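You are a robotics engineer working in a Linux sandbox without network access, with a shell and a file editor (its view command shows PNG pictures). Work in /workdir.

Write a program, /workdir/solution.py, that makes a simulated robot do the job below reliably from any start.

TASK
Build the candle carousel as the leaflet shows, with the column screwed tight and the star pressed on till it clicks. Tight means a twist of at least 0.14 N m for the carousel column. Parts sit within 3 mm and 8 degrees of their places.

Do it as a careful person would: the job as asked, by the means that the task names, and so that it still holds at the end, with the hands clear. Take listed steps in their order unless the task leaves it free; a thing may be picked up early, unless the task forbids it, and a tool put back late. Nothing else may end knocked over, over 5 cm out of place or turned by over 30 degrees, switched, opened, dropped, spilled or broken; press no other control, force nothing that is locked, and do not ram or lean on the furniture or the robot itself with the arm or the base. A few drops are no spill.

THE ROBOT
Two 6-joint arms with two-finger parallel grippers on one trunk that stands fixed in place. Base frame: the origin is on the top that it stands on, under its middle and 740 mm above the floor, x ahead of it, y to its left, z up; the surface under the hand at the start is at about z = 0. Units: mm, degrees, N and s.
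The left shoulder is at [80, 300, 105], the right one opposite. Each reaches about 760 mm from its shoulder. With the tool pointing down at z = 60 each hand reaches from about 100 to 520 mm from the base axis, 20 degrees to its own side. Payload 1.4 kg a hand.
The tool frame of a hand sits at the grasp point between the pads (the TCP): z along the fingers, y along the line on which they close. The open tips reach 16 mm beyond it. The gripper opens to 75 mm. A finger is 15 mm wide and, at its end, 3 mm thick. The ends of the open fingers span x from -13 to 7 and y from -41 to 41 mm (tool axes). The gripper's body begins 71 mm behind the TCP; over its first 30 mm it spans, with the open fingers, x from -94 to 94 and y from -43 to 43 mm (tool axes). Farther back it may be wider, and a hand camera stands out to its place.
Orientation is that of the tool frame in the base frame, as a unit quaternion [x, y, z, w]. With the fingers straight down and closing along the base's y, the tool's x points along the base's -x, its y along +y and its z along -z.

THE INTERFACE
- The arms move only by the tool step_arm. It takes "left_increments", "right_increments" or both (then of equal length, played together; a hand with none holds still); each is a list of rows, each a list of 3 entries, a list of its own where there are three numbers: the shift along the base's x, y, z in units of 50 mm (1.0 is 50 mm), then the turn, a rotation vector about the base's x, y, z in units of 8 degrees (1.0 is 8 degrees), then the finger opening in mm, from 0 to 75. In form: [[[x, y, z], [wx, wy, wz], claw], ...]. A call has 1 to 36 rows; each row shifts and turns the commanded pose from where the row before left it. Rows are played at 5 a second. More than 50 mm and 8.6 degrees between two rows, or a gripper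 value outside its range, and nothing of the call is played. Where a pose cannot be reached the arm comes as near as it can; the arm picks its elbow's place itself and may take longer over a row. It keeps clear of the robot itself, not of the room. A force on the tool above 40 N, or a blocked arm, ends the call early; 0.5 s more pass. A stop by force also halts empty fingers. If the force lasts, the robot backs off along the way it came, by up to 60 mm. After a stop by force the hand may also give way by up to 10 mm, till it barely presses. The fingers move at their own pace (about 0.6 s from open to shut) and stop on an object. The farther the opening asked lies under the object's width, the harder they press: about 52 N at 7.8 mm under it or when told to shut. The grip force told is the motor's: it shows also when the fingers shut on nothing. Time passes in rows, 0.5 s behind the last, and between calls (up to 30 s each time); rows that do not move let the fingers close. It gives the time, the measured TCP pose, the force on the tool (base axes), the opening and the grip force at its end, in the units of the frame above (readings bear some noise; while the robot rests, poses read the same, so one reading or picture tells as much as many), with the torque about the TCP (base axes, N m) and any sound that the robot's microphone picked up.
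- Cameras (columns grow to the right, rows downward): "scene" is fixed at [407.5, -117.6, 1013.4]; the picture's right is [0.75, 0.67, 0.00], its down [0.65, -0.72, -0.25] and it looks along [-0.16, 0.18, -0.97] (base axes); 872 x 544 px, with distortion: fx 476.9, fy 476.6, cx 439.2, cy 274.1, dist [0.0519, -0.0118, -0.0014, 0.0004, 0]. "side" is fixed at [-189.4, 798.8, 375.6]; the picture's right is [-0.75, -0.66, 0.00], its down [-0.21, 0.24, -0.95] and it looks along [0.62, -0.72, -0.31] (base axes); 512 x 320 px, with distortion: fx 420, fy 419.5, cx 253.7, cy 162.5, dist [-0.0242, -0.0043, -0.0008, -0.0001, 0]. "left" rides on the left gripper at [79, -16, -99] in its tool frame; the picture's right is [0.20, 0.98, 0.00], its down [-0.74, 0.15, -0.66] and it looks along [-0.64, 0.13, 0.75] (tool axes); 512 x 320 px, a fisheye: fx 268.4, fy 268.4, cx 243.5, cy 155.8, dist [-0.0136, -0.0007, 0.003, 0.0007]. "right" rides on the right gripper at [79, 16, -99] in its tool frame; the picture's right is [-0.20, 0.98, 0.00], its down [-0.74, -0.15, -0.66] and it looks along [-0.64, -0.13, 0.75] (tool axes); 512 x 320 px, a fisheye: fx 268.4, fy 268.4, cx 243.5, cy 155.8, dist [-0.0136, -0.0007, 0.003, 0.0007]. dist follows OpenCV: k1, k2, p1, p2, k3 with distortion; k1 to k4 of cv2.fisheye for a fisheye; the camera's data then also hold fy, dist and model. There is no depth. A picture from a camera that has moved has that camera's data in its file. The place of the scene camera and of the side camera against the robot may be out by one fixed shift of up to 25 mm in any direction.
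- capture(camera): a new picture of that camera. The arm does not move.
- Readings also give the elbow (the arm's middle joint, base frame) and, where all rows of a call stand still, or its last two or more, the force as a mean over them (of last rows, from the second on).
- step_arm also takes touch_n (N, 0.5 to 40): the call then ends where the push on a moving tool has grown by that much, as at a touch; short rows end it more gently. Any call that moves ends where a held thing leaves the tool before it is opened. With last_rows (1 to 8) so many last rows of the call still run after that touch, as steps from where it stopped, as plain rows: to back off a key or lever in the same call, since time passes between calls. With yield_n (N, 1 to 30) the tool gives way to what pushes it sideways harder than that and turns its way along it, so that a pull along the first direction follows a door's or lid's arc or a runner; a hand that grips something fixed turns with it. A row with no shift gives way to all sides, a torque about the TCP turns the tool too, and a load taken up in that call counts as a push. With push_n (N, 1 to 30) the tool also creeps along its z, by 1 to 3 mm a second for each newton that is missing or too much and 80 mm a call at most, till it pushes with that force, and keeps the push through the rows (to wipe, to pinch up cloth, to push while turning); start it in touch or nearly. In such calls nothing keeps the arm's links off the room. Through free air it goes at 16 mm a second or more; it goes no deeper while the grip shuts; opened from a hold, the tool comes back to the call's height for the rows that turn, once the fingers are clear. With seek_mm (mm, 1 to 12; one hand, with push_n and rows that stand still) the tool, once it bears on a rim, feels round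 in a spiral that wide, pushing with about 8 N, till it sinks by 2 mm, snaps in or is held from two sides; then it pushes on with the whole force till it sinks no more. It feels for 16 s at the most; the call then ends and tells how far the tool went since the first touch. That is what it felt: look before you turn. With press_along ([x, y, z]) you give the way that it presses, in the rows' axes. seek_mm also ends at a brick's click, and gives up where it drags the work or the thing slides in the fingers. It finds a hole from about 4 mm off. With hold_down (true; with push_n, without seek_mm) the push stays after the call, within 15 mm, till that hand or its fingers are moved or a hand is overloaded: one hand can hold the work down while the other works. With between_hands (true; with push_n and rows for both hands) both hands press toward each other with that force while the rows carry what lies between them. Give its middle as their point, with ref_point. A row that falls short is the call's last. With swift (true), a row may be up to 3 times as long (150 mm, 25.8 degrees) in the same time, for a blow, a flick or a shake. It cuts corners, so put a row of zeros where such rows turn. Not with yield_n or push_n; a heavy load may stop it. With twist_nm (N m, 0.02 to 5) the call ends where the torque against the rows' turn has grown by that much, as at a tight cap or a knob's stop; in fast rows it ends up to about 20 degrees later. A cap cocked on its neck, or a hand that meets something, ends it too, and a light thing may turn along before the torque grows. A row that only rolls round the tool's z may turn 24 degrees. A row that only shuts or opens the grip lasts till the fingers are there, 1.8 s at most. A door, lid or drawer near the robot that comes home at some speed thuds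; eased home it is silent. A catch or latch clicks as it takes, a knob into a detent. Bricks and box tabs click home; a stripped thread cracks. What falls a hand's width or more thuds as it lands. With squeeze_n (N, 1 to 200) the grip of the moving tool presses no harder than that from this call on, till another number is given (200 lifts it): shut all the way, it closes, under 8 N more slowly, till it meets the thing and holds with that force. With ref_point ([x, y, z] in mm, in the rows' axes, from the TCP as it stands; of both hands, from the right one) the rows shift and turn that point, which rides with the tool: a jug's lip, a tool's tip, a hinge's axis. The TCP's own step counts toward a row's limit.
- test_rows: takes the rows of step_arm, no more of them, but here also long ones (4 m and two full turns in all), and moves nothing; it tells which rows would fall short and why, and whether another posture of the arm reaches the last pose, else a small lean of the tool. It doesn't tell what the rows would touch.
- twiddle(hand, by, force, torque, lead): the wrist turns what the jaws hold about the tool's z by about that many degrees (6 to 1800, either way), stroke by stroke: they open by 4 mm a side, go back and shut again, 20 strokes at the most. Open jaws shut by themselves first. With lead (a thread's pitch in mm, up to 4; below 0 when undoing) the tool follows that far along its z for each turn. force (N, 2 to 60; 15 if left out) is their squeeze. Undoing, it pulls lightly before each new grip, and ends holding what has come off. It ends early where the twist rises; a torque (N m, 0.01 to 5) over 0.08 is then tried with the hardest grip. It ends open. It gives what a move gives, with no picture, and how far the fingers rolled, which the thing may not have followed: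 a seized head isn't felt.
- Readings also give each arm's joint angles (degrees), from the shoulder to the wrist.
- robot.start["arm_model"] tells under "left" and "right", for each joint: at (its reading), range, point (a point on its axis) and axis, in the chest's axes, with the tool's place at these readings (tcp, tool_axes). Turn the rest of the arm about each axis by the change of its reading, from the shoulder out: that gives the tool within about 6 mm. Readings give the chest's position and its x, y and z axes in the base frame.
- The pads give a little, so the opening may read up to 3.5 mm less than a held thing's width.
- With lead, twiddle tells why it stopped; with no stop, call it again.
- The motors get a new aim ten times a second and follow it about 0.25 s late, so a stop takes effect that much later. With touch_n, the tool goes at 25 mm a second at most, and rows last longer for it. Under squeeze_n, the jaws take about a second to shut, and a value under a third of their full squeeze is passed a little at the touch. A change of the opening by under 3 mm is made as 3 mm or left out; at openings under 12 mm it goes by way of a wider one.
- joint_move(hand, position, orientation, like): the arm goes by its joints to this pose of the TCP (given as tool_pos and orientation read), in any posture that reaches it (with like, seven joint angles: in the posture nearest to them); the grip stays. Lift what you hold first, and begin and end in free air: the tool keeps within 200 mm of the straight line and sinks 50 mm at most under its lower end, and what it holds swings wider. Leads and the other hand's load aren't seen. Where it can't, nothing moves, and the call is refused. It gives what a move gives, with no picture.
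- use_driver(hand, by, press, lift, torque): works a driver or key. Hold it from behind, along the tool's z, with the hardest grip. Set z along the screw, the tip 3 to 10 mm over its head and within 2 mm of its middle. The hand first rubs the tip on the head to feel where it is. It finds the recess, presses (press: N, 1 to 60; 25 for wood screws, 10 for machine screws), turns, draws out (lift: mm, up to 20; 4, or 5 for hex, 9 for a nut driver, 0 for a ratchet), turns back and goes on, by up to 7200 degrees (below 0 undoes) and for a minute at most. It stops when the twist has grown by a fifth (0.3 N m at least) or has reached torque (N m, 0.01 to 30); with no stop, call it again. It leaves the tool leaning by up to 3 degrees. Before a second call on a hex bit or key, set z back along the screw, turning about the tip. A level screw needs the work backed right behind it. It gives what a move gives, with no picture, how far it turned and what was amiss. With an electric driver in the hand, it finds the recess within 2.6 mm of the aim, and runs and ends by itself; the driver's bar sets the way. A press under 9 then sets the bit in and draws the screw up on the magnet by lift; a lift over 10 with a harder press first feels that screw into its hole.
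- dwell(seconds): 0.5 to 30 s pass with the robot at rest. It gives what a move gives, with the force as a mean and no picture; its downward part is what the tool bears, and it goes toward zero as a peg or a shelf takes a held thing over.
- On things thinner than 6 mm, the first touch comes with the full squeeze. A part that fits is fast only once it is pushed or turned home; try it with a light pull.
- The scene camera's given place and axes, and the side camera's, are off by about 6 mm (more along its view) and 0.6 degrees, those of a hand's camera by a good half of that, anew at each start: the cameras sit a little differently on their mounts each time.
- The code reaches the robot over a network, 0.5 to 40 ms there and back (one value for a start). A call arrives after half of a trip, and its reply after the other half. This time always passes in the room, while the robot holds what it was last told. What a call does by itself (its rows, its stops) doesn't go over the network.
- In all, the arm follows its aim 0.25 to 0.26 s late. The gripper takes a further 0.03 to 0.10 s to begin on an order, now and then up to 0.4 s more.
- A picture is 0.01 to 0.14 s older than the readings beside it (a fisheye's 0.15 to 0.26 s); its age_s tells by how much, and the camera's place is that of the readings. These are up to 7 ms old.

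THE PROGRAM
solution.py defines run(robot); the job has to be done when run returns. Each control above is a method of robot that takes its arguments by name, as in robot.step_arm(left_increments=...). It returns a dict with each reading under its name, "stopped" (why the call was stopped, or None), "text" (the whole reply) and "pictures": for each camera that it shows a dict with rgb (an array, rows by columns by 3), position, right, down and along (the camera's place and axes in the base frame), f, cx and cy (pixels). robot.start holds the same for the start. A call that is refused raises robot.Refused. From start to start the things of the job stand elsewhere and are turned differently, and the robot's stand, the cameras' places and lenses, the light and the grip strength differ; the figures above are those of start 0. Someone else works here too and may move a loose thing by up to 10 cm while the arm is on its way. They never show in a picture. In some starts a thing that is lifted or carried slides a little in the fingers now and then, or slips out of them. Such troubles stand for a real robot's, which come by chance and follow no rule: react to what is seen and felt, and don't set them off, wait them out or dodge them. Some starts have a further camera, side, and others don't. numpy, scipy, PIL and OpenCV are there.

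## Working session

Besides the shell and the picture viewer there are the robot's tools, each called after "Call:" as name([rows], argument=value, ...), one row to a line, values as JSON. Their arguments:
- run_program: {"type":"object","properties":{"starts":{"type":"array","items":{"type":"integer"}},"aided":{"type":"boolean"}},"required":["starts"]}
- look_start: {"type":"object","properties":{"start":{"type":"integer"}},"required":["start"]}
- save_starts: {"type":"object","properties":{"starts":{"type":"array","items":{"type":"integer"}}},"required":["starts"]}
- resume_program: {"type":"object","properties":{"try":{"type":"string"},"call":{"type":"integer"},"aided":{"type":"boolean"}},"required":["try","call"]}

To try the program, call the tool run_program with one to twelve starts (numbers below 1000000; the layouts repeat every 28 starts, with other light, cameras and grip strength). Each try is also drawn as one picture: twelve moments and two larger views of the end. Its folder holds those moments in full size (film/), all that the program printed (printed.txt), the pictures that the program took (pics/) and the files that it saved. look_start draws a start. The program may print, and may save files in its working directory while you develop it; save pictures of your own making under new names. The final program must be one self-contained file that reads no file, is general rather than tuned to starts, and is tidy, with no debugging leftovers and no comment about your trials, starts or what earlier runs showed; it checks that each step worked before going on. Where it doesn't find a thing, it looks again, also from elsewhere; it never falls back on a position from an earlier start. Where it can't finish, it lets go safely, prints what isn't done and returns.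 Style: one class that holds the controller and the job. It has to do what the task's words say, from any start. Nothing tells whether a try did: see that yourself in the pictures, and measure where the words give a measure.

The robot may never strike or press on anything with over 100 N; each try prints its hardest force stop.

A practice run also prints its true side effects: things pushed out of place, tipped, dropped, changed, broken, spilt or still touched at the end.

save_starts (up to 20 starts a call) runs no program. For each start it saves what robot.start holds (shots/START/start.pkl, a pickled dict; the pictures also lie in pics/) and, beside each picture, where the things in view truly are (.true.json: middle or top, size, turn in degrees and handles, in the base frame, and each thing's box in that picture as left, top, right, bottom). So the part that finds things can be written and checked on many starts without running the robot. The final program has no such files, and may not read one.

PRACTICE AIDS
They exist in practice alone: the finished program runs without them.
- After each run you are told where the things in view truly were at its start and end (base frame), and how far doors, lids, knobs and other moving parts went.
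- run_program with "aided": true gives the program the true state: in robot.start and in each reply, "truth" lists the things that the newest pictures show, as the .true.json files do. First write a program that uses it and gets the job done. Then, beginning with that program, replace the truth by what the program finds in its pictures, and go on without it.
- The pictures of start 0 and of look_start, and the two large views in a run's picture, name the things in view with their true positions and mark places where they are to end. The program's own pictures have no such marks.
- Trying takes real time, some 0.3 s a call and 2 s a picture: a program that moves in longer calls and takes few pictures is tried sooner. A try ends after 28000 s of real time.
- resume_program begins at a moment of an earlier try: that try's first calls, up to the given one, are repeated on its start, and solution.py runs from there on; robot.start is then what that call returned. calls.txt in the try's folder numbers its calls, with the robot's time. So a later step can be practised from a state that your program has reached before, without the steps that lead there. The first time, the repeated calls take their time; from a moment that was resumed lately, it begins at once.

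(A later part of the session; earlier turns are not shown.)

```bash
cd /workdir; cat src/a_geometry.py src/b_parts.py
```

```text
"""Builds the candle carousel with two soft arms, guided by their cameras.

Every part has an edge model. One Kalman filter holds the poses of the parts, the mounts of the
cameras and the errors of the arms, and every picture updates it. One hand brings a part while the
other watches from the side, so that the part is lined up with its seat before it is lowered.
Units: mm, degrees, N.
"""
from itertools import product
from types import SimpleNamespace as Record

import cv2
import numpy as np
from scipy.sparse.csgraph import dijkstra
from scipy.spatial import ConvexHull, cKDTree
from scipy.spatial.transform import Rotation

RAD = np.pi / 180
UP = np.array([0.0, 0.0, 1.0])


# ---------------------------------------------------------------- rigid motions

def rot(vector):
    """Rotation matrices of rotation vectors."""
    vector = np.asarray(vector, float) * RAD
    if vector.ndim == 1:
        return cv2.Rodrigues(vector)[0]
    return Rotation.from_rotvec(vector.reshape(-1, 3)).as_matrix().reshape(vector.shape + (3,))


def rotvec(R):
    return Rotation.from_matrix(R).as_rotvec() / RAD


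def frame(position=(0, 0, 0), R=np.eye(3)):
    position = np.asarray(position, float)
    T = np.zeros(np.broadcast_shapes(position.shape[:-1], R.shape[:-2]) + (4, 4))
    T[..., :3, :3], T[..., :3, 3], T[..., 3, 3] = R, position, 1
    return T


def turn(angles, axis=UP):
    """Frames turned about an axis through the origin."""
    return frame(R=rot(np.multiply.outer(np.asarray(angles, float), axis)))


def inv(T):
    R = np.swapaxes(T[..., :3, :3], -1, -2)
    return frame(-(R @ T[..., :3, 3:])[..., 0], R)


def carry(T, points):
    """Points of a frame (or of several), given in its parent."""
    points = np.asarray(points, float)
    moved = np.atleast_2d(points) @ np.swapaxes(T[..., :3, :3], -1, -2) + T[..., None, :3, 3]
    return moved[..., 0, :] if points.ndim == 1 else moved


def nudge(T, change):
    """A frame shifted, and turned about its own origin, in its parent's axes."""
    return frame(T[:3, 3] + change[:3], rot(change[3:]) @ T[:3, :3])


def norm(v):
    return np.linalg.norm(v, axis=-1)


def unit(v):
    return v / np.maximum(norm(v), 1e-9)[..., None]


def skew(v):
    return np.array([[0, -v[2], v[1]], [v[2], 0, -v[0]], [-v[1], v[0], 0]])


def angle(axis, a, b):
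    """The angle from a to b about an axis."""
    return np.arctan2(np.cross(a, b) @ axis, np.sum(a * b, -1) - (a @ axis) * (b @ axis)) / RAD


def swing(a, b):
    """The least rotation that turns the direction a into b."""
    normal = np.cross(a, b)
    return rot(unit(normal) * np.arctan2(norm(normal), a @ b) / RAD)


def wrap(angles, period=360):
    return (angles + period / 2) % period - period / 2


def spread(counts):
    """For items cut into so many pieces: each piece's item and its place in it, from 0 to 1."""
    counts = np.maximum(counts, 1).astype(int)
    item = np.repeat(np.arange(len(counts)), counts)
    return item, (np.arange(len(item)) - (np.cumsum(counts) - counts)[item] + 0.5) / counts[item]


def grid(*axes):
    return np.stack(np.meshgrid(*axes, indexing="ij"), -1).reshape(-1, len(axes)).astype(float)


# ---------------------------------------------------------------- shapes and their edges

def shape(lathes=(), plates=(), blocks=(), lines=()):
    """A body of upright turned profiles (x, y, [(r, z), ...]) and plates (outline, thickness).

    Blocks (clouds of corners) only hide what is behind them, and lines (a, b) are only seen.
    """
    cones, rings, skin = [], [], []
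    lines, blocks = [(a, b, (0, 0, 0)) for a, b in lines], list(blocks)
    for x, y, profile in lathes:
        P = np.array(profile, float)
        normals = unit(np.diff(P, axis=0))[:, ::-1] * [1, -1]
        cones += [[x, y, *a, *b, *n] for a, b, n in zip(P, P[1:], normals)]
        corners = unit(np.vstack([normals[:1], normals]) + np.vstack([normals, normals[-1:]]))
        rings += [[x, y, *p, *n] for p, n in zip(P, corners) if p[0] > 0]
        i, t = spread(norm(np.diff(P, axis=0)) / 7 + 0.5)
        r, z = np.vstack([P, P[i] + t[:, None] * (P[i + 1] - P[i])]).T
        i, t = spread(r + 3)
        skin.append(np.c_[x + r[i] * np.cos(2 * np.pi * t), y + r[i] * np.sin(2 * np.pi * t), z[i]])
    for outline, thick in plates:
        P, thick = np.array(outline, float), np.array(thick, float)
        middle = P.mean(0)
        for a, b in zip(P, np.roll(P, -1, 0)):
            out = unit(np.cross(b - a, thick))
            out *= np.sign(out @ (a - middle))
            lines.append((a + thick, b + thick, unit(out + unit(thick))))
            if norm(thick) > 2:
                lines += [(a, b, unit(out - unit(thick))), (a, a + thick, unit(a - middle))]
            corners = np.array([a, b, middle] if len(P) == 10 else P)
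            if len(P) == 10 or (a == P[0]).all():
                blocks.append(np.vstack([corners, corners + thick]))
    lines = np.array(lines, float).reshape(-1, 3, 3)
    i, t = spread(norm(lines[:, 1] - lines[:, 0]) / 7 + 1)
    skin = np.vstack(skin + [lines[:, 0], lines[i, 0] + t[:, None] * (lines[i, 1] - lines[i, 0])])
    bounds = np.vstack([skin] + blocks)
    middle = (bounds.min(0) + bounds.max(0)) / 2
    return Record(cones=np.reshape(cones, (-1, 8)), rings=np.reshape(rings, (-1, 6)), lines=lines,
                  hulls=[np.unique(ConvexHull(b).equations.round(5), axis=0) for b in blocks],
                  skin=skin, middle=middle, radius=norm(bounds - middle).max())


def hidden(body, eye, points):
    """Which points the body hides from the eye (all in the body's frame)."""
    ray = points - eye
    along = np.clip(ray @ (body.middle - eye) / np.sum(ray * ray, 1), 0, 1)
    near = norm(eye + along[:, None] * ray - body.middle) < body.radius
    if not near.any():
        return near
    ray, hit = ray[near], False
    if len(body.cones):
        x, y, r0, z0, r1, z1 = body.cones[:, :6].T
        rise = np.where(abs(z1 - z0) < 0.02, 0.02, z1 - z0)
        slope = (r1 - r0) / rise
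        ex, ey, k0, k1 = eye[0] - x, eye[1] - y, r0 + slope * (eye[2] - z0), slope * ray[:, 2:]
        a = ray[:, :1] ** 2 + ray[:, 1:2] ** 2 - k1 ** 2 + 1e-9
        b = ex * ray[:, :1] + ey * ray[:, 1:2] - k0 * k1
        square = b * b - a * (ex ** 2 + ey ** 2 - k0 ** 2)
        root = np.sqrt(np.maximum(square, 0))
        for t in ((-b - root) / a, (-b + root) / a):
            u = (eye[2] + t * ray[:, 2:] - z0) / rise
            hit = hit | ((square > 0) & (t > 0) & (t < 1) & (u >= 0) & (u <= 1)).any(1)
    for planes in body.hulls:
        speed = ray @ planes[:, :3].T + 1e-9
        t = -(planes[:, :3] @ eye + planes[:, 3]) / speed
        enter, leave = np.where(speed < 0, t, 0).max(1), np.where(speed > 0, t, 1).min(1)
        hit = hit | (np.maximum(enter, 0) < np.minimum(leave, 1))
    near[near] = hit
    return near


def outline(body, eye, step):
    """Points, tangents and outward normals of the body's creases and of its contour from the eye."""
    edges = []
    if len(body.rings):
        i, t = spread(np.maximum(2 * np.pi * body.rings[:, 2] / step, 4))
        x, y, r, z, nr, nz = body.rings[i].T
        c, s = np.cos(2 * np.pi * t), np.sin(2 * np.pi * t)
        edges.append(([x + r * c, y + r * s, z], [-s, c, 0 * s], [nr * c, nr * s, nz]))
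        x, y, r0, z0, r1, z1, nr, nz = body.cones[body.cones[:, 6] > 0.01].T
        ex, ey, dr, dz = eye[0] - x, eye[1] - y, r1 - r0, z1 - z0
        graze = (nr * r0 - nz * (eye[2] - z0)) / nr / (np.hypot(ex, ey) + 1e-6)
        seen = np.flatnonzero(abs(graze) < 1)
        i, t = spread(np.round(np.hypot(dr, dz)[seen] / step))
        i = seen[i]
        for side in (-1, 1):
            bearing = np.arctan2(ey, ex)[i] + side * np.arccos(graze[i])
            c, s, r = np.cos(bearing), np.sin(bearing), r0[i] + t * dr[i]
            edges.append(([x[i] + r * c, y[i] + r * s, z0[i] + t * dz[i]],
                          [dr[i] * c, dr[i] * s, dz[i]], [nr[i] * c, nr[i] * s, nz[i]]))
    if len(body.lines):
        a, b, normal = body.lines.transpose(1, 0, 2)
        i, t = spread(np.round(norm(b - a) / step))
        edges.append(((a[i] + t[:, None] * (b - a)[i]).T, (b - a)[i].T, normal[i].T))
    points, tangents, normals = np.concatenate(edges, axis=2).transpose(0, 2, 1)
    return points, unit(tangents), normals


# ---------------------------------------------------------------- pictures

def project(picture, points):
    """The pixels of points given in the camera's frame."""
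    x, y, z = np.moveaxis(points, -1, 0)
    k = picture["dist"]
    if picture["model"] == "fisheye":
        r = np.hypot(x, y) + 1e-9
        t = np.arctan2(r, z)
        t2 = np.minimum(t * t, 2)
        scale = t * (1 + t2 * (k[0] + t2 * (k[1] + t2 * (k[2] + t2 * k[3])))) / r
        a, b = x * scale, y * scale
    else:
        x, y = x / np.maximum(z, 1), y / np.maximum(z, 1)
        r2 = np.minimum(x * x + y * y, 2)
        scale = 1 + r2 * (k[0] + r2 * (k[1] + r2 * k[4]))
        a = x * scale + 2 * k[2] * x * y + k[3] * (r2 + 2 * x * x)
        b = y * scale + 2 * k[3] * x * y + k[2] * (r2 + 2 * y * y)
    return np.stack([picture["f"] * a + picture["cx"], picture["fy"] * b + picture["cy"]], -1)


def inside(picture, pixels, border=4):
    return ((pixels > border) & (pixels < np.array(picture["rgb"].shape[1::-1]) - border - 1)).all(-1)


def match(image, pixels, normals, reach):
    """For each edge point: how far along its normal the likeliest edge lies, and how clear it is."""
    offsets = np.arange(-np.ceil(2.5 * reach + 1), np.ceil(2.5 * reach + 1) + 0.1, 0.5)
    strip = 0
    for side in (-1, 0, 1):
        spots = (pixels + side * normals[:, ::-1] * [1, -1])[:, None] + offsets[:, None] * normals[:, None]
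        strip = strip + cv2.remap(image, spots.astype(np.float32), None, cv2.INTER_LINEAR,
                                  borderMode=cv2.BORDER_REPLICATE) / 3
    slope = norm(strip[:, 3:] - strip[:, :-3])
    a, b, c = slope[:, :-2], slope[:, 1:-1], slope[:, 2:]
    peak = (b >= a) & (b > c)
    place = offsets[2:-3] + 0.25 + 0.25 * (a - c) / np.minimum(a - 2 * b + c, -1e-6) * peak
    clear = peak * b * b / (b * b + 20 ** 2)
    best = np.arange(len(b)), (clear * b ** 0.3 * np.exp(-0.5 * (place / reach) ** 2)).argmax(1)
    return place[best], clear[best] * np.exp(-0.25 * (place[best] / reach) ** 2)


def edge_maps(image):
    """How clearly each pixel lies on an edge, for twelve directions of its normal."""
    gx, gy = (cv2.Sobel(image, cv2.CV_32F, *order, scale=1 / 8) for order in ((1, 0), (0, 1)))
    xx, yy, xy = (gx * gx).sum(2), (gy * gy).sum(2), (gx * gy).sum(2)
    maps = []
    for direction in np.arange(12) * np.pi / 12:
        c, s = float(np.cos(direction)), float(np.sin(direction))
        across = c * c * xx + s * s * yy + 2 * c * s * xy
        maps.append(cv2.GaussianBlur((across / (xx + yy + 1e-3)) ** 5 * across / (across + 64), (0, 0), 1.3))
    return np.array(maps)


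# ---------------------------------------------------------------- the arms

def chain(arm, q):
    """How far each of the six links has moved from its place at zero angles."""
    q = np.asarray(q, float)[..., None, None] * RAD
    R = np.eye(3) + np.sin(q) * arm.skews + (1 - np.cos(q)) * arm.skews @ arm.skews
    links = frame(arm.points - (R @ arm.points[..., None])[..., 0], R)
    for i in range(1, 6):
        links[..., i, :, :] = links[..., i - 1, :, :] @ links[..., i, :, :]
    return links


def forward(arm, q):
    """The tool's pose, and a point on each joint's axis and its direction."""
    links = chain(arm, q)
    R = links[..., :3, :3]
    return (links[..., 5, :, :] @ arm.tool, (R @ arm.points[..., None])[..., 0] + links[..., :3, 3],
            (R @ arm.axes[..., None])[..., 0])


def inverse(arm, T):
    """The joint angles of tool poses, elbow up; the elbow's is out of range where they are too far."""
    P, A = arm.points, arm.axes

    def turned(joint, angles, v):
        return (rot(angles[..., None] * A[joint]) @ v[..., None])[..., 0]

    centre = P[5] + A[5] * ((P[4] - P[5]) @ A[5])
    motion = T @ inv(arm.tool)
    wrist = carry(motion, centre) - P[0]
    q0 = angle(A[0], np.array([1.0, 0, 0]), wrist)
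    roll = turned(0, -q0, motion[..., :3, :3] @ A[5])
    q4 = np.arccos(np.clip(roll @ A[5], -1, 1)) / RAD
    pitch = angle(A[1], turned(4, q4, A[5]), roll)
    span = turned(0, -q0, wrist) + P[0] - P[1] - turned(1, pitch, centre - P[3])
    upper, lower = P[2] - P[1], P[3] - P[2]
    cosine = (norm(span) ** 2 - upper @ upper - lower @ lower) / (2 * norm(upper) * norm(lower))
    q2 = np.arccos(np.clip(cosine, -1, 1)) / RAD - angle(A[1], upper, lower)
    q1 = angle(A[1], upper + turned(2, q2, lower), span)
    across = turned(4, -q4, turned(1, -pitch, turned(0, -q0, motion[..., :3, :3] @ A[4])))
    return np.stack([q0, q1, np.where(cosine < 0.95, q2, -90), wrap(pitch - q1 - q2), q4,
                     angle(A[5], A[4], across)], -1)


def jacobian(arm, q, point):
    """How a point riding with the tool shifts and turns for one degree of each joint."""
    _, points, axes = forward(arm, q)
    return np.vstack([np.cross(axes, point - points).T * RAD, axes.T])


def loads(arm, q):
    """Roughly the torques (N m) that the arm's weight puts on its joints."""
    tool, points, axes = forward(arm, q)
    masses = ((1, 1.3, points[..., 1:3, :].mean(-2)), (2, 1.0, points[..., 2:4, :].mean(-2)),
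              (3, 0.5, points[..., 4, :]), (5, 0.9, carry(tool, (-40, 0, -110))))
    return sum((np.arange(6) <= link) * np.sum(np.cross(UP, at[..., None, :] - points) * axes, -1) * mass / 102
               for link, mass, at in masses)


def arm_from(model, chest):
    """An arm's geometry at zero angles, in the base frame."""
    real = [0, 1, 3, 4, 5, 6]
    u, _, v = np.linalg.svd(np.transpose(model["tool_axes"]))
    axes = unit(np.array(model["axis"])[real])
    arm = Record(points=np.array(model["point"])[real] + chest, axes=axes,
                 skews=np.array([skew(a) for a in axes]), tool=frame(np.add(model["tcp"], chest), u @ v))
    tool, points, axes = forward(arm, -np.array(model["at"])[real])
    return Record(points=points, axes=axes, skews=np.array([skew(a) for a in axes]), tool=tool,
                  limits=np.array(model["range"], float)[real].T)


# ---------------------------------------------------------------- the hand

FINGER_EDGES = (((5.2, 0.42, 16.37), (6.44, 2.53, 14.89), (6.67, 7.37, -12.56), (6.74, 24.85, -54.47),
                 (6.51, 24.97, -61.84), (6.1, 4.5, -61.61)),
                ((4.98, 0.56, 16.05), (6.5, 2.47, 14.92), (6.24, 7.46, -11.51), (6.06, 23.16, -48.85),
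                 (4.49, 24.98, -62.42)))
FINGER_BACKS = (((-9.49, 0.07, 13.43), (-53.83, 2.3, -45)), ((-6.83, 0.3, 14.69), (-56.31, 2.09, -45)))
FINGER_BALLS = np.array([(x, y, z, r) for xs, y, z, r in (
    ((3, -4), 1.5, 12.5, 3.8), ((1.5, -10), 2.5, 3, 5.5), ((0, -10, -20), 3.5, -8, 7), ((-2, -16, -31), 6, -22, 9),
    ((-4, -24, -44), 9, -38, 12), ((-7, -30, -52, -72), 12, -60, 15)) for x in xs])
PALM_BALLS = np.array([(x, y, -88, 24) for x in (-74, -44, -14) for y in (-27, 0, 27)]
                      + [(-44, 0, -125, 35), (-44, 0, -166, 36)])
CAMERA_BALLS = np.array([(82, 16, -102, 14), (58, 14, -106, 8), (38, 12, -108, 8), (18, 10, -110, 8)])
MOUNTS = {"left": frame((79, -16.25, -99.7), rot((-34.33, -27.97, 74.69))),
          "right": frame((78.8, 16.25, -98.8), rot((-29.51, -36.21, 96.8)))}
PAD = np.array([0.0, 0.0, 12.0])
FRICTION = np.array([0.3, 0.75, 0.65, 0.6, 0.4, 0.4])
SCATTER = np.array([0.15, 0.22, 0.28, 0.22, 0.16, 0.16])
BACKLASH = np.array([0.17, 0.09, 0.1, 0.12, 0.15, 0.15])


def gripper(side, opening):
    """The fingers and the palm, with the edges that the hand's own camera sees of them."""
    lines, blocks = [], [grid((-94, 8), (-48, 48), (-61, -101)), grid((-76, -12), (-32, 32), (-101, -200))]
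    for sign, edge, back in zip((side, -side), FINGER_EDGES, FINGER_BACKS):
        def placed(points):
            return (np.array(points) + (0, opening / 2, 0)) * (1, sign, 1)
        lines += zip(placed(edge), placed(edge[1:]))
        if sign != side or opening > 44:
            lines += zip(placed([edge[0], back[0]]), placed(back))
        waist = grid((7.5, -31), (-0.7, 8.5), (-12,))
        blocks += [placed(np.vstack([waist, grid((7.5, -9.5), (-0.7, 3.5), (17,))])),
                   placed(np.vstack([waist, grid((7.5, -82), (0, 26), (-72,)), grid((7.5, -62), (26,), (-50,))]))]
    return shape(blocks=blocks, lines=lines)


def pointing(azimuth, tilt):
    """The tool pointing down, then tilted forward, then turned to an azimuth."""
    return turn(azimuth) @ turn(180 - np.asarray(tilt), (0, 1, 0))


# ---------------------------------------------------------------- the things

def polar(radius, bearing):
    return radius * np.cos(bearing * RAD), radius * np.sin(bearing * RAD)


def tube(outer, height):
    return 0, 0, [(4.3, 0), (outer, 0), (outer, height), (4.3, height), (4.3, 0)]


def slab(x, y, thick):
    return [(-x, -y, 0), (x, -y, 0), (x, y, 0), (-x, y, 0)], (0, 0, thick)


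def vane(bearing):
    R = rot((0, 0, bearing)) @ rot((25, 0, 0))
    corners = np.array([(9, -3, 0), (56, -13, 0), (62, 0, 0), (56, 13, 0), (9, 3, 0)])
    return corners @ R.T + (0, 0, 6.6), 0.8 * R[:, 2]


def kind(body, period=15, hold=None, width=None, rests=(0,), clear=0.4):
    """period: the turn after which it looks the same; hold: the lowest height that a finger may take;
    width: between the pads; rests: the tilts in which it can lie; clear: the share of edges to be seen."""
    return Record(body=body, period=period, hold=hold, width=width, rests=rests, clear=clear)


CUPS = [polar(62, bearing) for bearing in (45, 135, 225, 315)]
STAR = [(x, -2.2, 30.7 + z) for k in range(10) for z, x in [polar(7.6 if k % 2 else 17.3, 36 * k)]]
MAT = [(np.sign(x) * 376 + x, np.sign(y) * 126 + y, 0)
       for x, y in (polar(24, corner + part) for corner in (0, 90, 180, 270) for part in (1, 30, 60, 89))]
KINDS = {
    "mat": kind(shape(plates=[(np.add(MAT, (0, 0, 7.5)), (0, 0, 0.5))]), 180),
    "leaflet": kind(shape(plates=[([(-210, -96, 0), (-210, 96, 0), (-210, 30, 265)], (420, 0, 0))]), 360),
    "rack": kind(shape([(x, 0, [(14, 4.4), (14, 20), (9.8, 20), (9.8, 4.4)]) for x in (-66, -22, 22, 66)],
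                       [slab(85, 24, 4.4)]), 180),
    "dish": kind(shape([(0, 0, [(0, 0), (79.6, 0), (86.1, 13.2), (82.9, 13.2), (79, 8.1), (18, 8.1), (15, 14.1),
                                (3.9, 14.1), (3.9, 25), (2.9, 26), (0, 26)])]
                       + [(x, y, [(11.4, 8.2), (11.4, 26.2), (9.6, 26.2), (8, 23.9), (8, 8.1)]) for x, y in CUPS]), 90),
    "column": kind(shape([(0, 0, [(0, 0), (14, 0), (14, 14), (7.7, 22.7), (7.7, 49.7), (12.5, 56.3), (12.5, 87.5),
                                  (8.7, 95.6), (8.7, 100), (3.8, 100), (3.8, 176.3), (2.2, 178), (0, 178)])]),
                   hold=72, width=25, rests=(0, 91)),
    "candle": kind(shape([(0, 0, [(0, 0), (7.5, 0), (7.5, 68), (2.5, 76), (0, 76)])]),
                   hold=46, width=15, rests=(0, 90)),
    "yoke": kind(shape([tube(11, 20)] + [(x, 0, [(4.7, 3.1), (4.7, 17.7), (2.1, 17.7), (2.1, 27.7), (0.8, 29), (0, 29)])
                                         for x in (-50, 50)], [slab(56, 6, 3.1)]),
                 180, hold=6.5, width=22, rests=(0, 90)),
    "bell": kind(shape([(0, 0, [(0, 0), (19, 0), (15.2, 9.5), (7, 14), (7, 24), (2.5, 24), (2.5, 5)])]),
                 hold=15, width=14, rests=(0, 117)),
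    "collar": kind(shape([tube(9, 22)]), hold=7, width=18, rests=(0, 90)),
    "wheel": kind(shape([tube(10, 24)], [vane(45 * k) for k in range(8)]), 45, hold=12, width=20),
    "star": kind(shape([(0, 0, [(4, 0), (9, 0), (9, 14), (3.6, 23), (0, 23)])], [(STAR, (0, 4.4, 0))]),
                 180, hold=2, width=18, rests=(100, 0)),
}


TILTS = np.array([-90.0, -78, -66, -20, -10, 0, 10, 20, 28, 35, 42, 50, 58, 66, 74, 82, 90])


def grips(kind):
    """Tool poses in a part's frame, with the pads on its axis, by tilt and by azimuth."""
    drop = np.maximum(6.5 * np.sin(TILTS * RAD), -7.5 * np.sin(TILTS * RAD)) + 4 * np.cos(TILTS * RAD)
    return (frame(np.outer(kind.hold + drop, UP))[:, None] @ pointing(np.arange(0, 360, 15)[None], TILTS[:, None])
            @ frame(-PAD))


def seat_on(host, poses, entry, mouth=0.0, tilts=(-20, 25, 90)):
    """Where a part belongs on its host: any of some poses. entry: how far it is lowered from the first touch;
    mouth: how high in the part that touch is; tilts: the least, the best and the greatest of the hand."""
    costs = np.where((TILTS >= tilts[0]) & (TILTS <= tilts[2]), ((TILTS - tilts[1]) / 35) ** 2, np.inf)
    return Record(host=host, poses=np.reshape(poses, (-1, 4, 4)), entry=entry, mouth=mouth, above=entry + mouth + 13,
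                  tilt_costs=costs, chosen=None)
```

```bash
cd /workdir; cat src/c_see.py src/e_find.py
```

```text
class CarouselBuilder:
    """The controller and the job."""

    def __init__(self, robot):
        self.robot = robot
        self.covariance = np.zeros((0, 0))
        self.things, self.mat, self.heard = [], None, 0
        self.hands = self.left, self.right = self.add_hand("left"), self.add_hand("right")
        self.read(robot.start)
        for hand in self.hands:
            hand.aim = forward(hand.arm, hand.q)[0]
        picture = robot.start["pictures"]["scene"]
        u, _, v = np.linalg.svd(np.transpose([picture["right"], picture["down"], picture["along"]]))
        self.scene = self.add_node("scene", None, frame(picture["position"], u @ v), (15, 15, 15, 0.6, 0.6, 0.6))

    # ------------------------------------------------------------ what is believed

    def add_states(self, spreads):
        count = len(self.covariance)
        self.covariance = np.pad(self.covariance, (0, len(spreads)))
        slots = np.arange(count, len(self.covariance))
        self.covariance[slots, slots] = np.square(spreads)
        return slots

    def add_node(self, name, parent, local, spreads, kind=None):
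        """A frame that hangs on a parent frame, with an uncertain pose."""
        return Record(name=name, parent=parent, local=local, slots=self.add_states(spreads), kind=kind, arm=None)

    def add_hand(self, name):
        """An arm: its base and tool frames, and its joints' offsets, sag and backlash are uncertain."""
        start = self.robot.start
        arm = arm_from(start["arm_model"][name], np.array(start["chest position"]))
        base = self.add_node(name + " base", None, np.eye(4), np.ones(6))
        self.loosen(base, (3, 3, 3, 0.4, 0.4, 0.4), arm.points[0], afresh=True)
        hand = self.add_node(name + " hand", base, np.eye(4), (1, 1, 1, 1, 1, 1))
        hand.arm, hand.side, hand.sign = arm, name, np.sign(arm.points[0, 1])
        hand.errors = np.zeros((3, 6))
        hand.error_slots = self.add_states(np.r_[np.full(6, 2.0), np.full(6, 0.25), BACKLASH])
        hand.eye = self.add_node(name, hand, MOUNTS[name], (4, 4, 4, 0.35, 0.35, 0.35))
        hand.lag = np.c_[np.zeros((6, 2)), FRICTION]
        hand.lag_doubt = np.tile(np.diag(np.square((0.5, 0.15, 0.15))), (6, 1, 1))
        hand.q, hand.held, hand.opening = None, None, 75.0
        return hand

    def add_thing(self, kind, pose):
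        number = sum(thing.kind is KINDS[kind] for thing in self.things)
        thing = self.add_node(f"{kind} {number + 1}" if number else kind, None, pose, np.ones(6), KINDS[kind])
        self.things.append(thing)
        return thing

    def loosen(self, node, spreads, pivot=None, afresh=False):
        """Adds to the uncertainty of a node's pose, turning about a pivot in its parent's frame."""
        lever = np.eye(6)
        if pivot is not None:
            lever[:3, 3:] = skew(pivot - node.local[:3, 3]) * RAD
        if afresh:
            self.covariance[node.slots] = self.covariance[:, node.slots] = 0
        self.covariance[np.ix_(node.slots, node.slots)] += lever * np.square(spreads) @ lever.T

    def locate(self, node, change):
        """A node's pose after a change of the state, and the twist that each state gives it."""
        if node is None:
            return np.eye(4), np.zeros((6, len(change)))
        T, twists = self.locate(node.parent, change)
        if node.arm:
            offset, sag, play = node.errors + change[node.error_slots].reshape(3, 6)
            tool, points, axes = forward(node.arm, node.q + offset + sag * node.loads + play)
            axes = axes @ T[:3, :3].T
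            joints = np.vstack([np.cross(carry(T, points), axes).T * RAD, axes.T])
            twists[:, node.error_slots] = np.hstack([joints, joints * node.loads, joints])
            T = T @ tool
        R = T[:3, :3]
        T = T @ nudge(node.local, change[node.slots])
        twists[:3, node.slots[:3]] = twists[3:, node.slots[3:]] = R
        twists[:3, node.slots[3:]] = skew(T[:3, 3]) @ R * RAD
        return T, twists

    def pose(self, node):
        return self.locate(node, np.zeros(len(self.covariance)))[0]

    def attach(self, thing, parent, pose):
        thing.parent, thing.local = parent, inv(self.pose(parent)) @ pose

    def rides_on(self, thing, node):
        return thing is not None and (thing is node or self.rides_on(thing.parent, node))

    def read(self, reply):
        """Takes over the arms' readings. A joint that has moved may have taken up its backlash anew."""
        for hand in self.hands:
            q = np.delete(reply[hand.side + "_joint angles"], 2)
            tool = forward(hand.arm, q)[0]
            R = Rotation.from_quat(reply[hand.side + "_orientation"]).as_matrix()
            miss = np.r_[reply[hand.side + "_tool_pos"] - tool[:3, 3], rotvec(R @ tool[:3, :3].T)]
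            J = jacobian(hand.arm, q, tool[:3, 3])
            q = q + np.linalg.solve(J.T @ J + 3 * np.eye(6), J.T @ miss)
            if hand.q is not None:
                kept, slots = np.exp(-abs(q - hand.q) / 1.0), hand.error_slots[12:]
                hand.errors[2] *= kept
                self.covariance[slots] *= kept[:, None]
                self.covariance[:, slots] *= kept
                self.covariance[slots, slots] += (1 - kept ** 2) * BACKLASH ** 2
            hand.q, hand.loads = q, loads(hand.arm, q)
            hand.gap, hand.force = reply[hand.side + "_opening"], np.array(reply[hand.side + "_contact_force"])
            hand.torque = np.array(reply[hand.side + "_torque"])
        return reply

    # ------------------------------------------------------------ seeing

    def view(self, eye):
        picture = self.robot.capture(camera=eye.name)["pictures"][eye.name]
        image = cv2.GaussianBlur(255 * (picture["rgb"].astype(np.float32) / 255) ** 0.8, (0, 0), 0.6)
        return Record(eye=eye, picture=picture, image=image, maps=None,
                      grippers={hand.name: gripper(-hand.sign, hand.gap) for hand in self.hands})

    def screens(self, view, change):
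        """The bodies that can hide others, each with its node and pose."""
        return [(node, node.kind.body if node.kind else view.grippers[node.name], self.locate(node, change)[0])
                for node in [*self.hands, *self.things] if node.kind is not KINDS["mat"]]

    def edges(self, view, camera, node, T, screens, spacing=3.0):
        """The points and tangents of a node's edges that the camera should see when it is at T."""
        body = node.kind.body if node.kind else view.grippers[node.name]
        eye = carry(inv(T), camera[:3, 3])
        distance = max(norm(eye - body.middle), 60)
        points, tangents, normals = outline(body, eye, spacing * distance / view.picture["f"])
        local = carry(inv(camera) @ T, points)
        seen = inside(view.picture, project(view.picture, local)) & (local[:, 2] > 0.45 * norm(local))
        probes = points + 0.12 * normals
        for other, screen, at in [(None, body, T)] + [s for s in screens if s[0] is not node] if node.kind else []:
            M = inv(at) @ T
            seen[seen] = ~hidden(screen, carry(M, eye), carry(M, probes[seen]))
        return carry(T, points[seen]), tangents[seen] @ T[:3, :3].T

    @staticmethod
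    def imaged(view, camera, points, tangents):
        """The pixels and normals of edge points, and how the pixels follow the points."""
        local = carry(inv(camera), points)
        pixels = project(view.picture, local[:, None] + np.vstack([np.zeros(3), 0.01 * camera[:3, :3]]))
        flow = (pixels[:, 1:] - pixels[:, :1]) / 0.01
        return pixels[:, 0], unit(np.einsum("nk,nkj->nj", tangents, flow))[:, ::-1] * [1, -1], flow

    def refine(self, views, nodes, change=None, reach=6.0, rounds=6):
        """Fits the state to the edges in the views; it changes nothing."""
        prior = np.linalg.inv(self.covariance)
        change = np.zeros(len(prior)) if change is None else change.copy()
        edges, reaches = {}, {}
        for step in range(rounds):
            information, pull, tally = prior.copy(), -prior @ change, {node.name: np.zeros(2) for node in nodes}
            placed = {node.name: self.locate(node, change) for node in nodes}
            for view in views:
                camera, camera_twists = self.locate(view.eye, change)
                screens = self.screens(view, change) if step in (0, rounds - 3) else None
                for node in nodes:
                    key, (T, twists) = (view.eye.name, node.name), placed[node.name]
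                    if screens:
                        points, tangents = self.edges(view, camera, node, T, screens)
                        edges[key] = carry(inv(T), points), tangents @ T[:3, :3]
                    if len(edges[key][0]) < 6:
                        continue
                    points, twists = carry(T, edges[key][0]), twists - camera_twists
                    pixels, normals, flow = self.imaged(view, camera, points, edges[key][1] @ T[:3, :3].T)
                    slope = np.einsum("nkj,nj->nk", flow, normals)
                    J = np.c_[slope, np.cross(points, slope) * RAD]
                    doubt = np.sqrt(np.mean(np.sum(J @ (twists @ self.covariance @ twists.T) * J, 1)))
                    within = reaches.setdefault(key, np.clip(2 * doubt, 1.5, reach)) ** max(1 - step / (rounds - 2), 0)
                    offset, clear = match(view.image, pixels, normals, within)
                    weight = clear / (1 + (offset / 0.6 / within) ** 2) / (1.2 * within ** 2) / (1 + clear.sum() / 150)
                    information += twists.T @ (J.T * weight @ J) @ twists
                    pull += twists.T @ (J.T @ (weight * offset))
                    tally[node.name] += clear @ (abs(offset) < 0.9), len(offset)
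            change += np.linalg.solve(information, pull)
        return Record(change=change, information=information, surprise=change @ prior @ change,
                      scores={name: hits / max(count, 20) for name, (hits, count) in tally.items()},
                      counts={name: count for name, (_, count) in tally.items()})

    def accept(self, fit):
        for hand in self.hands:
            hand.errors += fit.change[hand.error_slots].reshape(3, 6)
        for node in [self.scene, *self.things] + [n for hand in self.hands for n in (hand, hand.parent, hand.eye)]:
            node.local = nudge(node.local, fit.change[node.slots])
        covariance = np.linalg.inv(fit.information)
        self.covariance = (covariance + covariance.T) / 2

    def scan(self, view, node, T, changes, pivot=None, screens=()):
        """How well the picture's edges bear out each small change of a node's pose T."""
        if view.maps is None:
            view.maps = edge_maps(view.image)
        camera = self.pose(view.eye)
        points, tangents = self.edges(view, camera, node, T, screens)
        if len(points) < 12:
            return np.zeros(len(changes))
        chosen = np.linspace(0, len(points) - 1, min(len(points), 90)).astype(int)
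        pixels, normals, flow = self.imaged(view, camera, points[chosen], tangents[chosen])
        levers = points[chosen] - (T[:3, 3] if pivot is None else pivot)
        flow = np.concatenate([flow, np.cross(levers[:, :, None], flow, axis=1) * RAD], 1).astype(np.float32)
        u, v = ((changes.astype(np.float32) @ flow[..., k].T + (pixels[:, k] + 0.5).astype(np.float32)).astype(np.int32)
                for k in (0, 1))
        direction = np.round(np.arctan2(normals[:, 1], normals[:, 0]) / np.pi * 12).astype(int) % 12
        _, height, width = view.maps.shape
        return view.maps[direction, v.clip(0, height - 1), u.clip(0, width - 1)].mean(1)

    def regain(self, views, node, changes, pivot=None, beside=()):
        """Looks for a node among changes of its pose (world axes) and returns the best fit."""
        still = np.zeros(len(self.covariance))
        T, to_parent = self.pose(node), inv(self.pose(node.parent))
        pivot = T[:3, 3] if pivot is None else pivot
        ratings = sum(self.scan(view, node, T, changes, pivot, self.screens(view, still)) for view in views)
        fits = []
        for _ in range(3):
            best = changes[ratings.argmax()]
            ratings[norm(changes - best) < 5] = -1
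            moved = to_parent @ nudge(frame(pivot), best) @ frame(-pivot) @ T
            change = still.copy()
            change[node.slots] = np.r_[moved[:3, 3] - node.local[:3, 3], rotvec(moved[:3, :3] @ node.local[:3, :3].T)]
            fits.append(self.refine(views, [node, *beside], change, 4.0, 8))
        return max(fits, key=lambda fit: fit.scores[node.name])

    def observe(self, views, *wanted):
        """Updates the state from the wanted things and those around them; tells which wanted ones are amiss.

        The last one has to be in view; the others count only if they are.
        """
        eyes = np.array([self.pose(view.eye)[:3, 3] for view in views])
        nodes = list(wanted)
        for thing in self.things:
            near = norm(eyes - self.pose(thing)[:3, 3]).min() < 380
            if thing not in wanted and (near or thing is self.mat) and thing.kind is not KINDS["leaflet"]:
                nodes.append(thing)
            if thing.parent is None:
                self.loosen(thing, (0.1, 0.1, 0.01, 0.01, 0.01, 0.05))
        fit = self.refine(views, nodes)
        built = [node.name for node in nodes if self.rides_on(node, self.dish) and node is not wanted[-1]]
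        firm = sum((fit.scores[name] - 0.36) * fit.counts[name] for name in built) > 0
        seen = [node for node in nodes if fit.scores[node.name] > (0.2 if firm and node.name in built else node.kind.clear)]
        amiss = [node for node in wanted if node not in seen and (fit.counts[node.name] > 60 or node is wanted[-1])]
        if any(fit.counts[node.name] for node in nodes if node not in seen):
            fit = self.refine(views, seen, fit.change, 2.0, 4)
        self.accept(fit)
        return amiss

    # ------------------------------------------------------------ finding things

    def calibrate_eye(self, hand):
        """Finds how a camera sits on its hand from the edges of the fingers."""
        for opening in (75, 28):
            self.grip(hand, opening)
            view = self.view(hand.eye)
            start = np.zeros(len(self.covariance))
            if opening == 75:
                shifts = grid(*[np.arange(-10, 10.1, 1.0)] * 3, [0], [0], [0])
                ratings = self.scan(view, hand, self.pose(hand), shifts) - 2e-4 * norm(shifts) ** 2
                start[hand.eye.slots[:3]] = -shifts[ratings.argmax(), :3] @ self.pose(hand)[:3, :3]
            fit = self.refine([view], [hand], start, 3.0, 8)
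            if fit.scores[hand.name] > 0.3:
                self.accept(fit)

    def lay(self, thing):
        """Takes a thing as lying free, somewhere about where it is believed to be."""
        T = self.pose(thing)
        self.attach(thing, None, T)
        beyond = (abs(carry(inv(self.pose(self.mat)) @ T, thing.kind.body.skin)[:, :2]) - (400, 150)).max(1)
        if beyond.min() < 6 and beyond.max() > -6:
            spreads = (8, 8, 3, 10, 10, 10)
        else:
            spreads = (8, 8, 0.3, 0.5, 0.5, 10) if T[2, 2] > 0.9 else (8, 8, 1, 4, 4, 10)
        self.loosen(thing, spreads, carry(T, thing.kind.body.middle), afresh=True)

    def look(self, hands, *wanted):
        """Looks at some things and finds them again if they have shifted; fails if one isn't there."""
        views = [self.view(hand.eye) for hand in hands]
        for thing in self.observe(views, *wanted):
            if not self.recover(views, thing):
                raise RuntimeError(f"the {thing.name} is not where it was")

    def recover(self, views, thing):
        """Looks for a thing close to its believed pose: slid in the fingers, or shifted on its base."""
        T, pivot = self.pose(thing), None
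        if thing.parent in self.hands:
            tool = self.pose(thing.parent)
            pivot = carry(tool, PAD)
            changes = grid(np.arange(-12, 13), [0], np.arange(-12, 13), [0], np.arange(-24, 25, 2), [0])
            changes = (changes.reshape(-1, 3) @ tool[:3, :3].T).reshape(-1, 6)
            self.loosen(thing, (3, 0.3, 3, 1, 6, 3), PAD)
        else:
            step = np.clip(norm(self.pose(views[0].eye)[:3, 3] - T[:3, 3]) / 200, 1, 4)
            shifts = np.arange(-20, 21) * step
            changes = grid(shifts, shifts, [0], [0], [0], (-8, 0, 8) if thing.kind.period > 15 else [0])
            self.loosen(thing, (4, 4, 0.1, 0.1, 0.1, 3))
        fit = self.regain(views, thing, changes, pivot)
        if fit.scores[thing.name] < thing.kind.clear:
            return False
        self.accept(fit)
        return not self.observe(views, thing)

    def calibrate_arm(self, hand):
        """Learns an arm's errors by looking at the dish from several sides."""
        centre = self.pose(self.dish)[:3, 3]
        for distance, elevation, bearing in ((300, 45, 0), (230, 55, 60), (210, 25, -30), (210, 30, 30)):
            sight = rot(UP * (bearing + 90)) @ (centre - hand.arm.points[0])
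            self.watch(hand, centre, (distance, distance + 40), (elevation, elevation - 12), sight, without=[self.dish])
            self.look([hand], self.dish)
```

```bash
cd /workdir; cat src/d_move.py
```

```text
    # ------------------------------------------------------------ room to move

    def angles(self, hand, T):
        """The joint readings at which the hand is truly at T."""
        offset, sag, play = hand.errors
        q = inverse(hand.arm, inv(hand.parent.local) @ T @ inv(hand.local)) - offset - play
        return q - sag * loads(hand.arm, q)

    def balls(self, hand, q, opening=None, load=None):
        """Balls that cover the arm, the hand and its load (a thing and its pose in the hand)."""
        opening = hand.gap if opening is None else opening
        offset, sag, _ = hand.errors
        tool, points, axes = forward(hand.arm, q + offset + sag * loads(hand.arm, q))
        finger = FINGER_BALLS + (0, opening / 2, 0, 0)
        own = [finger, finger * (1, -1, 1, 1), PALM_BALLS, CAMERA_BALLS * (1, -hand.sign, 1, 1)]
        if load is not None:
            skin = carry(load[1], load[0].kind.body.skin)
            own.append(np.c_[skin, np.ones(len(skin))][::len(skin) // 40 + 1])
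        own = np.vstack(own)
        links = [points[..., a, :] + t * (points[..., a + 1, :] - points[..., a, :])
                 for a, t in [(0, 0), *product((1, 2), (0, 0.2, 0.4, 0.6, 0.8)), (3, 0), (3, 1)]]
        centres = np.concatenate([carry(tool @ hand.local, own[:, :3]), np.stack(links, -2)], -2)
        return carry(hand.parent.local, centres), np.r_[own[:, 3], np.full(len(links), 43.0)]

    def other(self, hand):
        return self.right if hand is self.left else self.left

    def load(self, hand):
        return hand.held and (hand.held, hand.held.local)

    def surroundings(self, hand, without=(), other_at=None):
        """What a hand has to keep clear of: the things, the mast and the other arm at some angles."""
        skins = [carry(self.pose(thing), thing.kind.body.skin) for thing in self.things
                 if thing.parent not in self.hands and thing is not self.mat and thing not in without]
        other = self.other(hand)
        centres, radii = self.balls(other, np.atleast_2d(other.q if other_at is None else other_at), 75, self.load(other))
        kept = (radii > 11) | (np.arange(len(radii)) % 8 == 0)
        robot = np.c_[centres[:, kept].reshape(-1, 3), np.tile(radii[kept], len(centres)) + 18]
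        return Record(tree=cKDTree(np.vstack(skins + [[(0, 0, -99)]])), robot=robot,
                      mat=inv(self.pose(self.mat)) if self.mat else None)

    @staticmethod
    def room(around, centres, radii):
        """The distance of each ball from the things and the robot, and from the table or the mat."""
        things = around.tree.query(centres, distance_upper_bound=85)[0]
        mast = norm(centres[..., :2]) - 55
        flat = centres.reshape(-1, 3)
        squares = np.sum(flat ** 2, 1)[:, None] - 2 * flat @ around.robot[:, :3].T + np.sum(around.robot[:, :3] ** 2, 1)
        robot = (np.sqrt(abs(squares)) - around.robot[:, 3]).min(1).reshape(things.shape)
        ground = centres[..., 2] - 8
        if around.mat is not None:
            beyond = abs(carry(around.mat, centres) - (0, 0, 4)) - (400, 150, 4)
            ground = np.minimum(centres[..., 2], norm(np.maximum(beyond, 0)) + np.minimum(beyond.max(-1), 0))
        return np.minimum(np.minimum(things, robot), mast) - radii, ground - radii

    def clearance(self, hand, q, around, opening=None, load=None, low=False):
        """The least room round the arm at some angles. With low, the fingers may all but touch the table."""
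        centres, radii = self.balls(hand, q, opening, load)
        things, ground = self.room(around, centres[:, :-13], radii[:-13])
        elbow = self.room(around, centres[:, -10:], radii[-10:])[0]
        own = norm(centres[:, :-13, None] - centres[:, None, -13:-8]).min(2) - radii[:-13] - 55
        ground = ground * np.where(low & (radii[:-13] < 10), 4, 1)
        return np.min([things.min(1), ground.min(1), elbow.min(1), own.min(1)], 0)

    @staticmethod
    def slack(hand, q):
        """How far the joints are from their limits."""
        return np.minimum(q - hand.arm.limits[0], hand.arm.limits[1] - q).min(-1)

    def strain(self, hand, poses, around, opening=None, load=None, low=False, wish=14.0):
        """The cost of each row of tool poses: infinite if one is out of reach or touches something."""
        q = self.angles(hand, poses)
        slack = self.slack(hand, q).min(-1)
        costs, fit = np.full(slack.shape, np.inf), slack > 3.5
        if fit.any():
            room = self.clearance(hand, q[fit].reshape(-1, 6), around, opening, load, low).reshape(fit.sum(), -1).min(1)
            wrist = np.sum(((q[fit][:, 0, 4:] - (90, 0)) / (45, 130)) ** 2, 1)
            costs[fit] = np.where(room > 2.5, np.maximum(1 - room / wish, 0) ** 2 * 6 + 8 / slack[fit] + wrist, np.inf)
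        return costs

    def way(self, hand, a, b, step):
        """Angles from a to b, so close that no part of the hand goes more than a step between them."""
        moved = norm(np.diff(self.balls(hand, np.linspace(a, b, 4))[0], axis=0)).sum(0).max()
        return np.linspace(a, b, int(max(moved / step, abs(b - a).max() / 6)) + 2)

    def waypoints(self, hand, ends):
        """Joint angles worth passing: drawn back or lifted from either end, folded up, and strewn between."""
        dice = np.random.default_rng(0)
        lift, back = grid((0, 35, 80, 140), (0, 45, 100))[1:].T
        drawn = frame(np.outer(lift, UP)) @ forward(hand.arm, ends)[0][:, None] @ frame(-np.outer(back, UP))
        folded = np.c_[np.linspace(*ends[:, 0], 3), np.tile(self.folded(hand)[1:], (3, 1))]
        between = ends[0] + dice.uniform(-0.5, 1.5, (130, 1)).clip(0, 1) * (ends[1] - ends[0])
        strewn = between + dice.uniform(0.2, 1.2, (130, 1)) * dice.normal((0, -22, -4, 6, 0, 0), (14, 20, 16, 18, 6, 10), (130, 6))
        points = np.vstack([inverse(hand.arm, drawn).reshape(-1, 6), folded, strewn])
        return points[self.slack(hand, points) > 4]

    def route(self, hand, goal):
        """Corners of a free way in joint space from where the hand is to a goal."""
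        around, load, ends = self.surroundings(hand), self.load(hand), np.array([hand.q, goal])
        tight, tips = self.clearance(hand, ends, around, load=load), forward(hand.arm, ends)[0][:, :3, 3]

        def clear(q, margin):
            away = norm(forward(hand.arm, q)[0][:, None, :3, 3] - tips)
            return self.clearance(hand, q, around, load=load) > np.minimum((tight - 2 + margin / 150 * away).min(1), margin)

        points = self.waypoints(hand, ends)
        for margin in (22, 10):
            nodes = np.vstack([ends, points[clear(points, margin)]])
            lengths, passed = norm((nodes[:, None] - nodes) * (6, 6, 5, 3, 2, 1)) + 25, set()
            for _ in range(150):
                before, path = dijkstra(lengths, indices=1, return_predecessors=True)[1], [0]
                while path[-1] > 1 or len(path) == 1:
                    path.append(before[path[-1]])
                if path[-1] < 0:
                    break
                for a, b in zip(path, path[1:]):
                    if (a, b) not in passed and not all(
                            clear(self.way(hand, nodes[a], nodes[b], step), margin).all() for step in (60, 10)):
                        lengths[a, b] = lengths[b, a] = np.inf
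                        break
                    passed.add((a, b))
                else:
                    return nodes[path]
        raise RuntimeError(f"no free way for the {hand.name}")

    # ------------------------------------------------------------ moving

    def play(self, hand, commands, **options):
        """Sends commanded joint angles as rows; returns why it stopped, if it did."""
        rows = []
        for T in forward(hand.arm, np.array(commands))[0]:
            shift, spin = T[:3, 3] - hand.aim[:3, 3], rotvec(T[:3, :3] @ hand.aim[:3, :3].T)
            count = int(max(norm(shift) / 48, norm(spin) / 8.4)) + 1
            rows += [[(shift / count / 50).tolist(), (spin / count / 8).tolist(), float(hand.opening)]] * count
            hand.aim = T
        for first in range(0, len(rows), 36):
            reply = self.read(self.robot.step_arm(**{hand.side + "_increments": rows[first:first + 36]}, **options))
            self.heard += reply["text"].lower().count("click")
            if reply["stopped"] or any("out of reach" in key for key in reply):
                hand.aim = forward(hand.arm, hand.q)[0]
                return reply["stopped"] or "out of reach"
        return None

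    def follow(self, hand, path, extra=0.0, free=True, **options):
        """Takes the joints along a path, leading each by its sag and friction, and then lets the lead go."""
        start, path = hand.q, np.array([hand.q, *path])
        offset, sag, friction = hand.lag.T
        rests = path - offset - sag * loads(hand.arm, path)
        heading, commands = np.zeros(6), []
        for step, rest in zip(np.diff(path, axis=0), rests[1:]):
            heading = np.where(abs(step) > 0.01, np.sign(step), heading)
            if not commands:
                commands.append(rests[0] + heading * friction * 0.8)
            commands.append(rest + heading * (friction + extra))
        stopped = self.play(hand, np.clip(commands + [commands[-1], rests[-1]], *hand.arm.limits), **options)
        miss = hand.q - path[-1]
        if free and (stopped or abs(miss).max() > 4):
            raise RuntimeError(f"the {hand.name} was held up: {stopped}")
        if free:
            self.learn_lag(hand, path[-1] - start, heading, miss - heading * extra)
        return stopped

    @staticmethod
    def learn_lag(hand, moved, heading, miss):
        """Updates each joint's offset, sag and friction from how far it came to rest off its aim."""
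        hand.lag_doubt[:, 0, 0] += min(0.008 * norm(moved), 0.3) ** 2 + 0.05 ** 2
        hand.lag_doubt[:, 2, 2] += min(0.002 * norm(moved), 0.05) ** 2
        H = np.c_[np.ones(6), hand.loads, -heading]
        PH = np.einsum("jab,jb->ja", hand.lag_doubt, H)
        gain = PH / (np.sum(PH * H, 1) + SCATTER ** 2)[:, None] * (abs(moved) > 0.3)[:, None]
        hand.lag += gain * miss.clip(-1.2, 1.2)[:, None]
        hand.lag_doubt -= gain[:, :, None] * PH[:, None]
        hand.lag[:, 0] += 0.4 * miss * (heading == 0)

    def travel(self, hand, goal):
        """Goes round everything to some joint angles."""
        if abs(goal - hand.q).max() < 1.5:
            return
        corners, path = self.route(hand, goal), []
        for a, b in zip(corners, corners[1:]):
            t = np.linspace(0, 1, len(self.way(hand, a, b, 32)) + 1)[1:, None]
            path += list(a + (b - a) * (t - np.sin(2 * np.pi * t) / 9))
        self.follow(hand, path)

    def slide(self, hand, T, step=8.0, **options):
        """Takes the hand straight to a pose."""
        start = self.pose(hand)
        change = np.r_[T[:3, 3] - start[:3, 3], rotvec(T[:3, :3] @ start[:3, :3].T)]
        count = int(max(norm(change[:3]) / step, norm(change[3:]) / 5)) + 2
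        path = self.angles(hand, np.array([nudge(start, change * t) for t in np.linspace(0, 1, count + 1)[1:]]))
        if self.slack(hand, path).min() < 0.5:
            raise RuntimeError(f"out of the {hand.name}'s reach")
        return self.follow(hand, path, **options)

    def trim(self, hand, goal, point, weights, tries=8):
        """Steps single joints till the weighted error of a point in the hand is under 1 in every row.

        A joint moves in jumps and sticks again a little off its aim, so as few are moved as will do.
        Returns whether it had to move.
        """
        extra, choices = np.zeros(6), grid(*[(0, 1)] * 6)[1:]
        for attempt in range(tries):
            J = weights @ jacobian(hand.arm, hand.q, carry(forward(hand.arm, hand.q)[0], point))
            error = J @ (goal - hand.q)
            if abs(error).max() < 1:
                return attempt > 0
            used = J * choices[:, None]
            across = np.swapaxes(used, 1, 2)
            steps = np.linalg.solve(across @ used + 0.05 * np.eye(6), (across @ error)[..., None])[..., 0]
            steps = np.sign(steps) * np.maximum(abs(steps), 0.32) * choices
            costs = np.sum((error - steps @ J.T) ** 2, 1) + 0.4 * choices @ np.sum((J * SCATTER) ** 2, 0)
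            step, before = steps[costs.argmin()], hand.q
            self.follow(hand, before + np.outer((1 / 2, 1), step), extra)
            extra = np.where((step != 0) & ((hand.q - before) * np.sign(step) < 0.1), extra + 0.12, 0)
        return True

    def grip(self, hand, opening, **options):
        hand.opening = opening
        rows = [[[0, 0, 0], [0, 0, 0], float(opening)]] * (1 if opening else 4)
        self.read(self.robot.step_arm(**{hand.side + "_increments": rows}, **options))

    @staticmethod
    def folded(hand, outward=15):
        return np.array([outward * hand.sign * np.sign(hand.arm.axes[0, 2]), -42, 100, 70, 90, 0])

    def park(self, hand, outward=15):
        """Folds an arm up and turns it away from the work."""
        self.travel(hand, self.folded(hand, outward))

    def watch(self, hand, target, distances, elevations, across=None, worker_at=None, without=()):
        """Brings a hand's camera to a place with a free view of a point, if so wished across a direction."""
        towards = target - hand.arm.points[0]
        bearing = np.arctan2(towards[1], towards[0]) / RAD
        distance, elevation, azimuth = grid(distances, elevations, bearing + np.arange(-75, 76, 15)).T
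        sights = (turn(azimuth) @ turn(elevation, (0, 1, 0)))[:, :3, 0]
        poses = pointing(azimuth + 8 * hand.sign, 60 - elevation)
        poses[:, :3, 3] = target - distance[:, None] * sights - poses[:, :3, :3] @ hand.eye.local[:3, 3]
        costs = self.strain(hand, poses[:, None], self.surroundings(hand, other_at=worker_at), load=self.load(hand), wish=35)
        around = self.surroundings(hand, without, worker_at)
        around.robot = around.robot[around.robot[:, 3] > 29] - (0, 0, 0, 18)
        rays = target - sights[:, None] * np.arange(25, 200, 8)[:, None]
        costs += np.maximum(12 - self.room(around, rays, 0)[0].min(1), 0) / 2
        costs += abs(distance - distances[0]) / 50 + abs(elevation - elevations[0]) / 25
        if across is not None:
            costs += 6 * (unit(sights[:, :2]) @ unit(across[:2])) ** 2
        if not np.isfinite(costs.min()):
            raise RuntimeError(f"no place for the {hand.side} camera")
        self.travel(hand, self.angles(hand, poses[costs.argmin()]))
```

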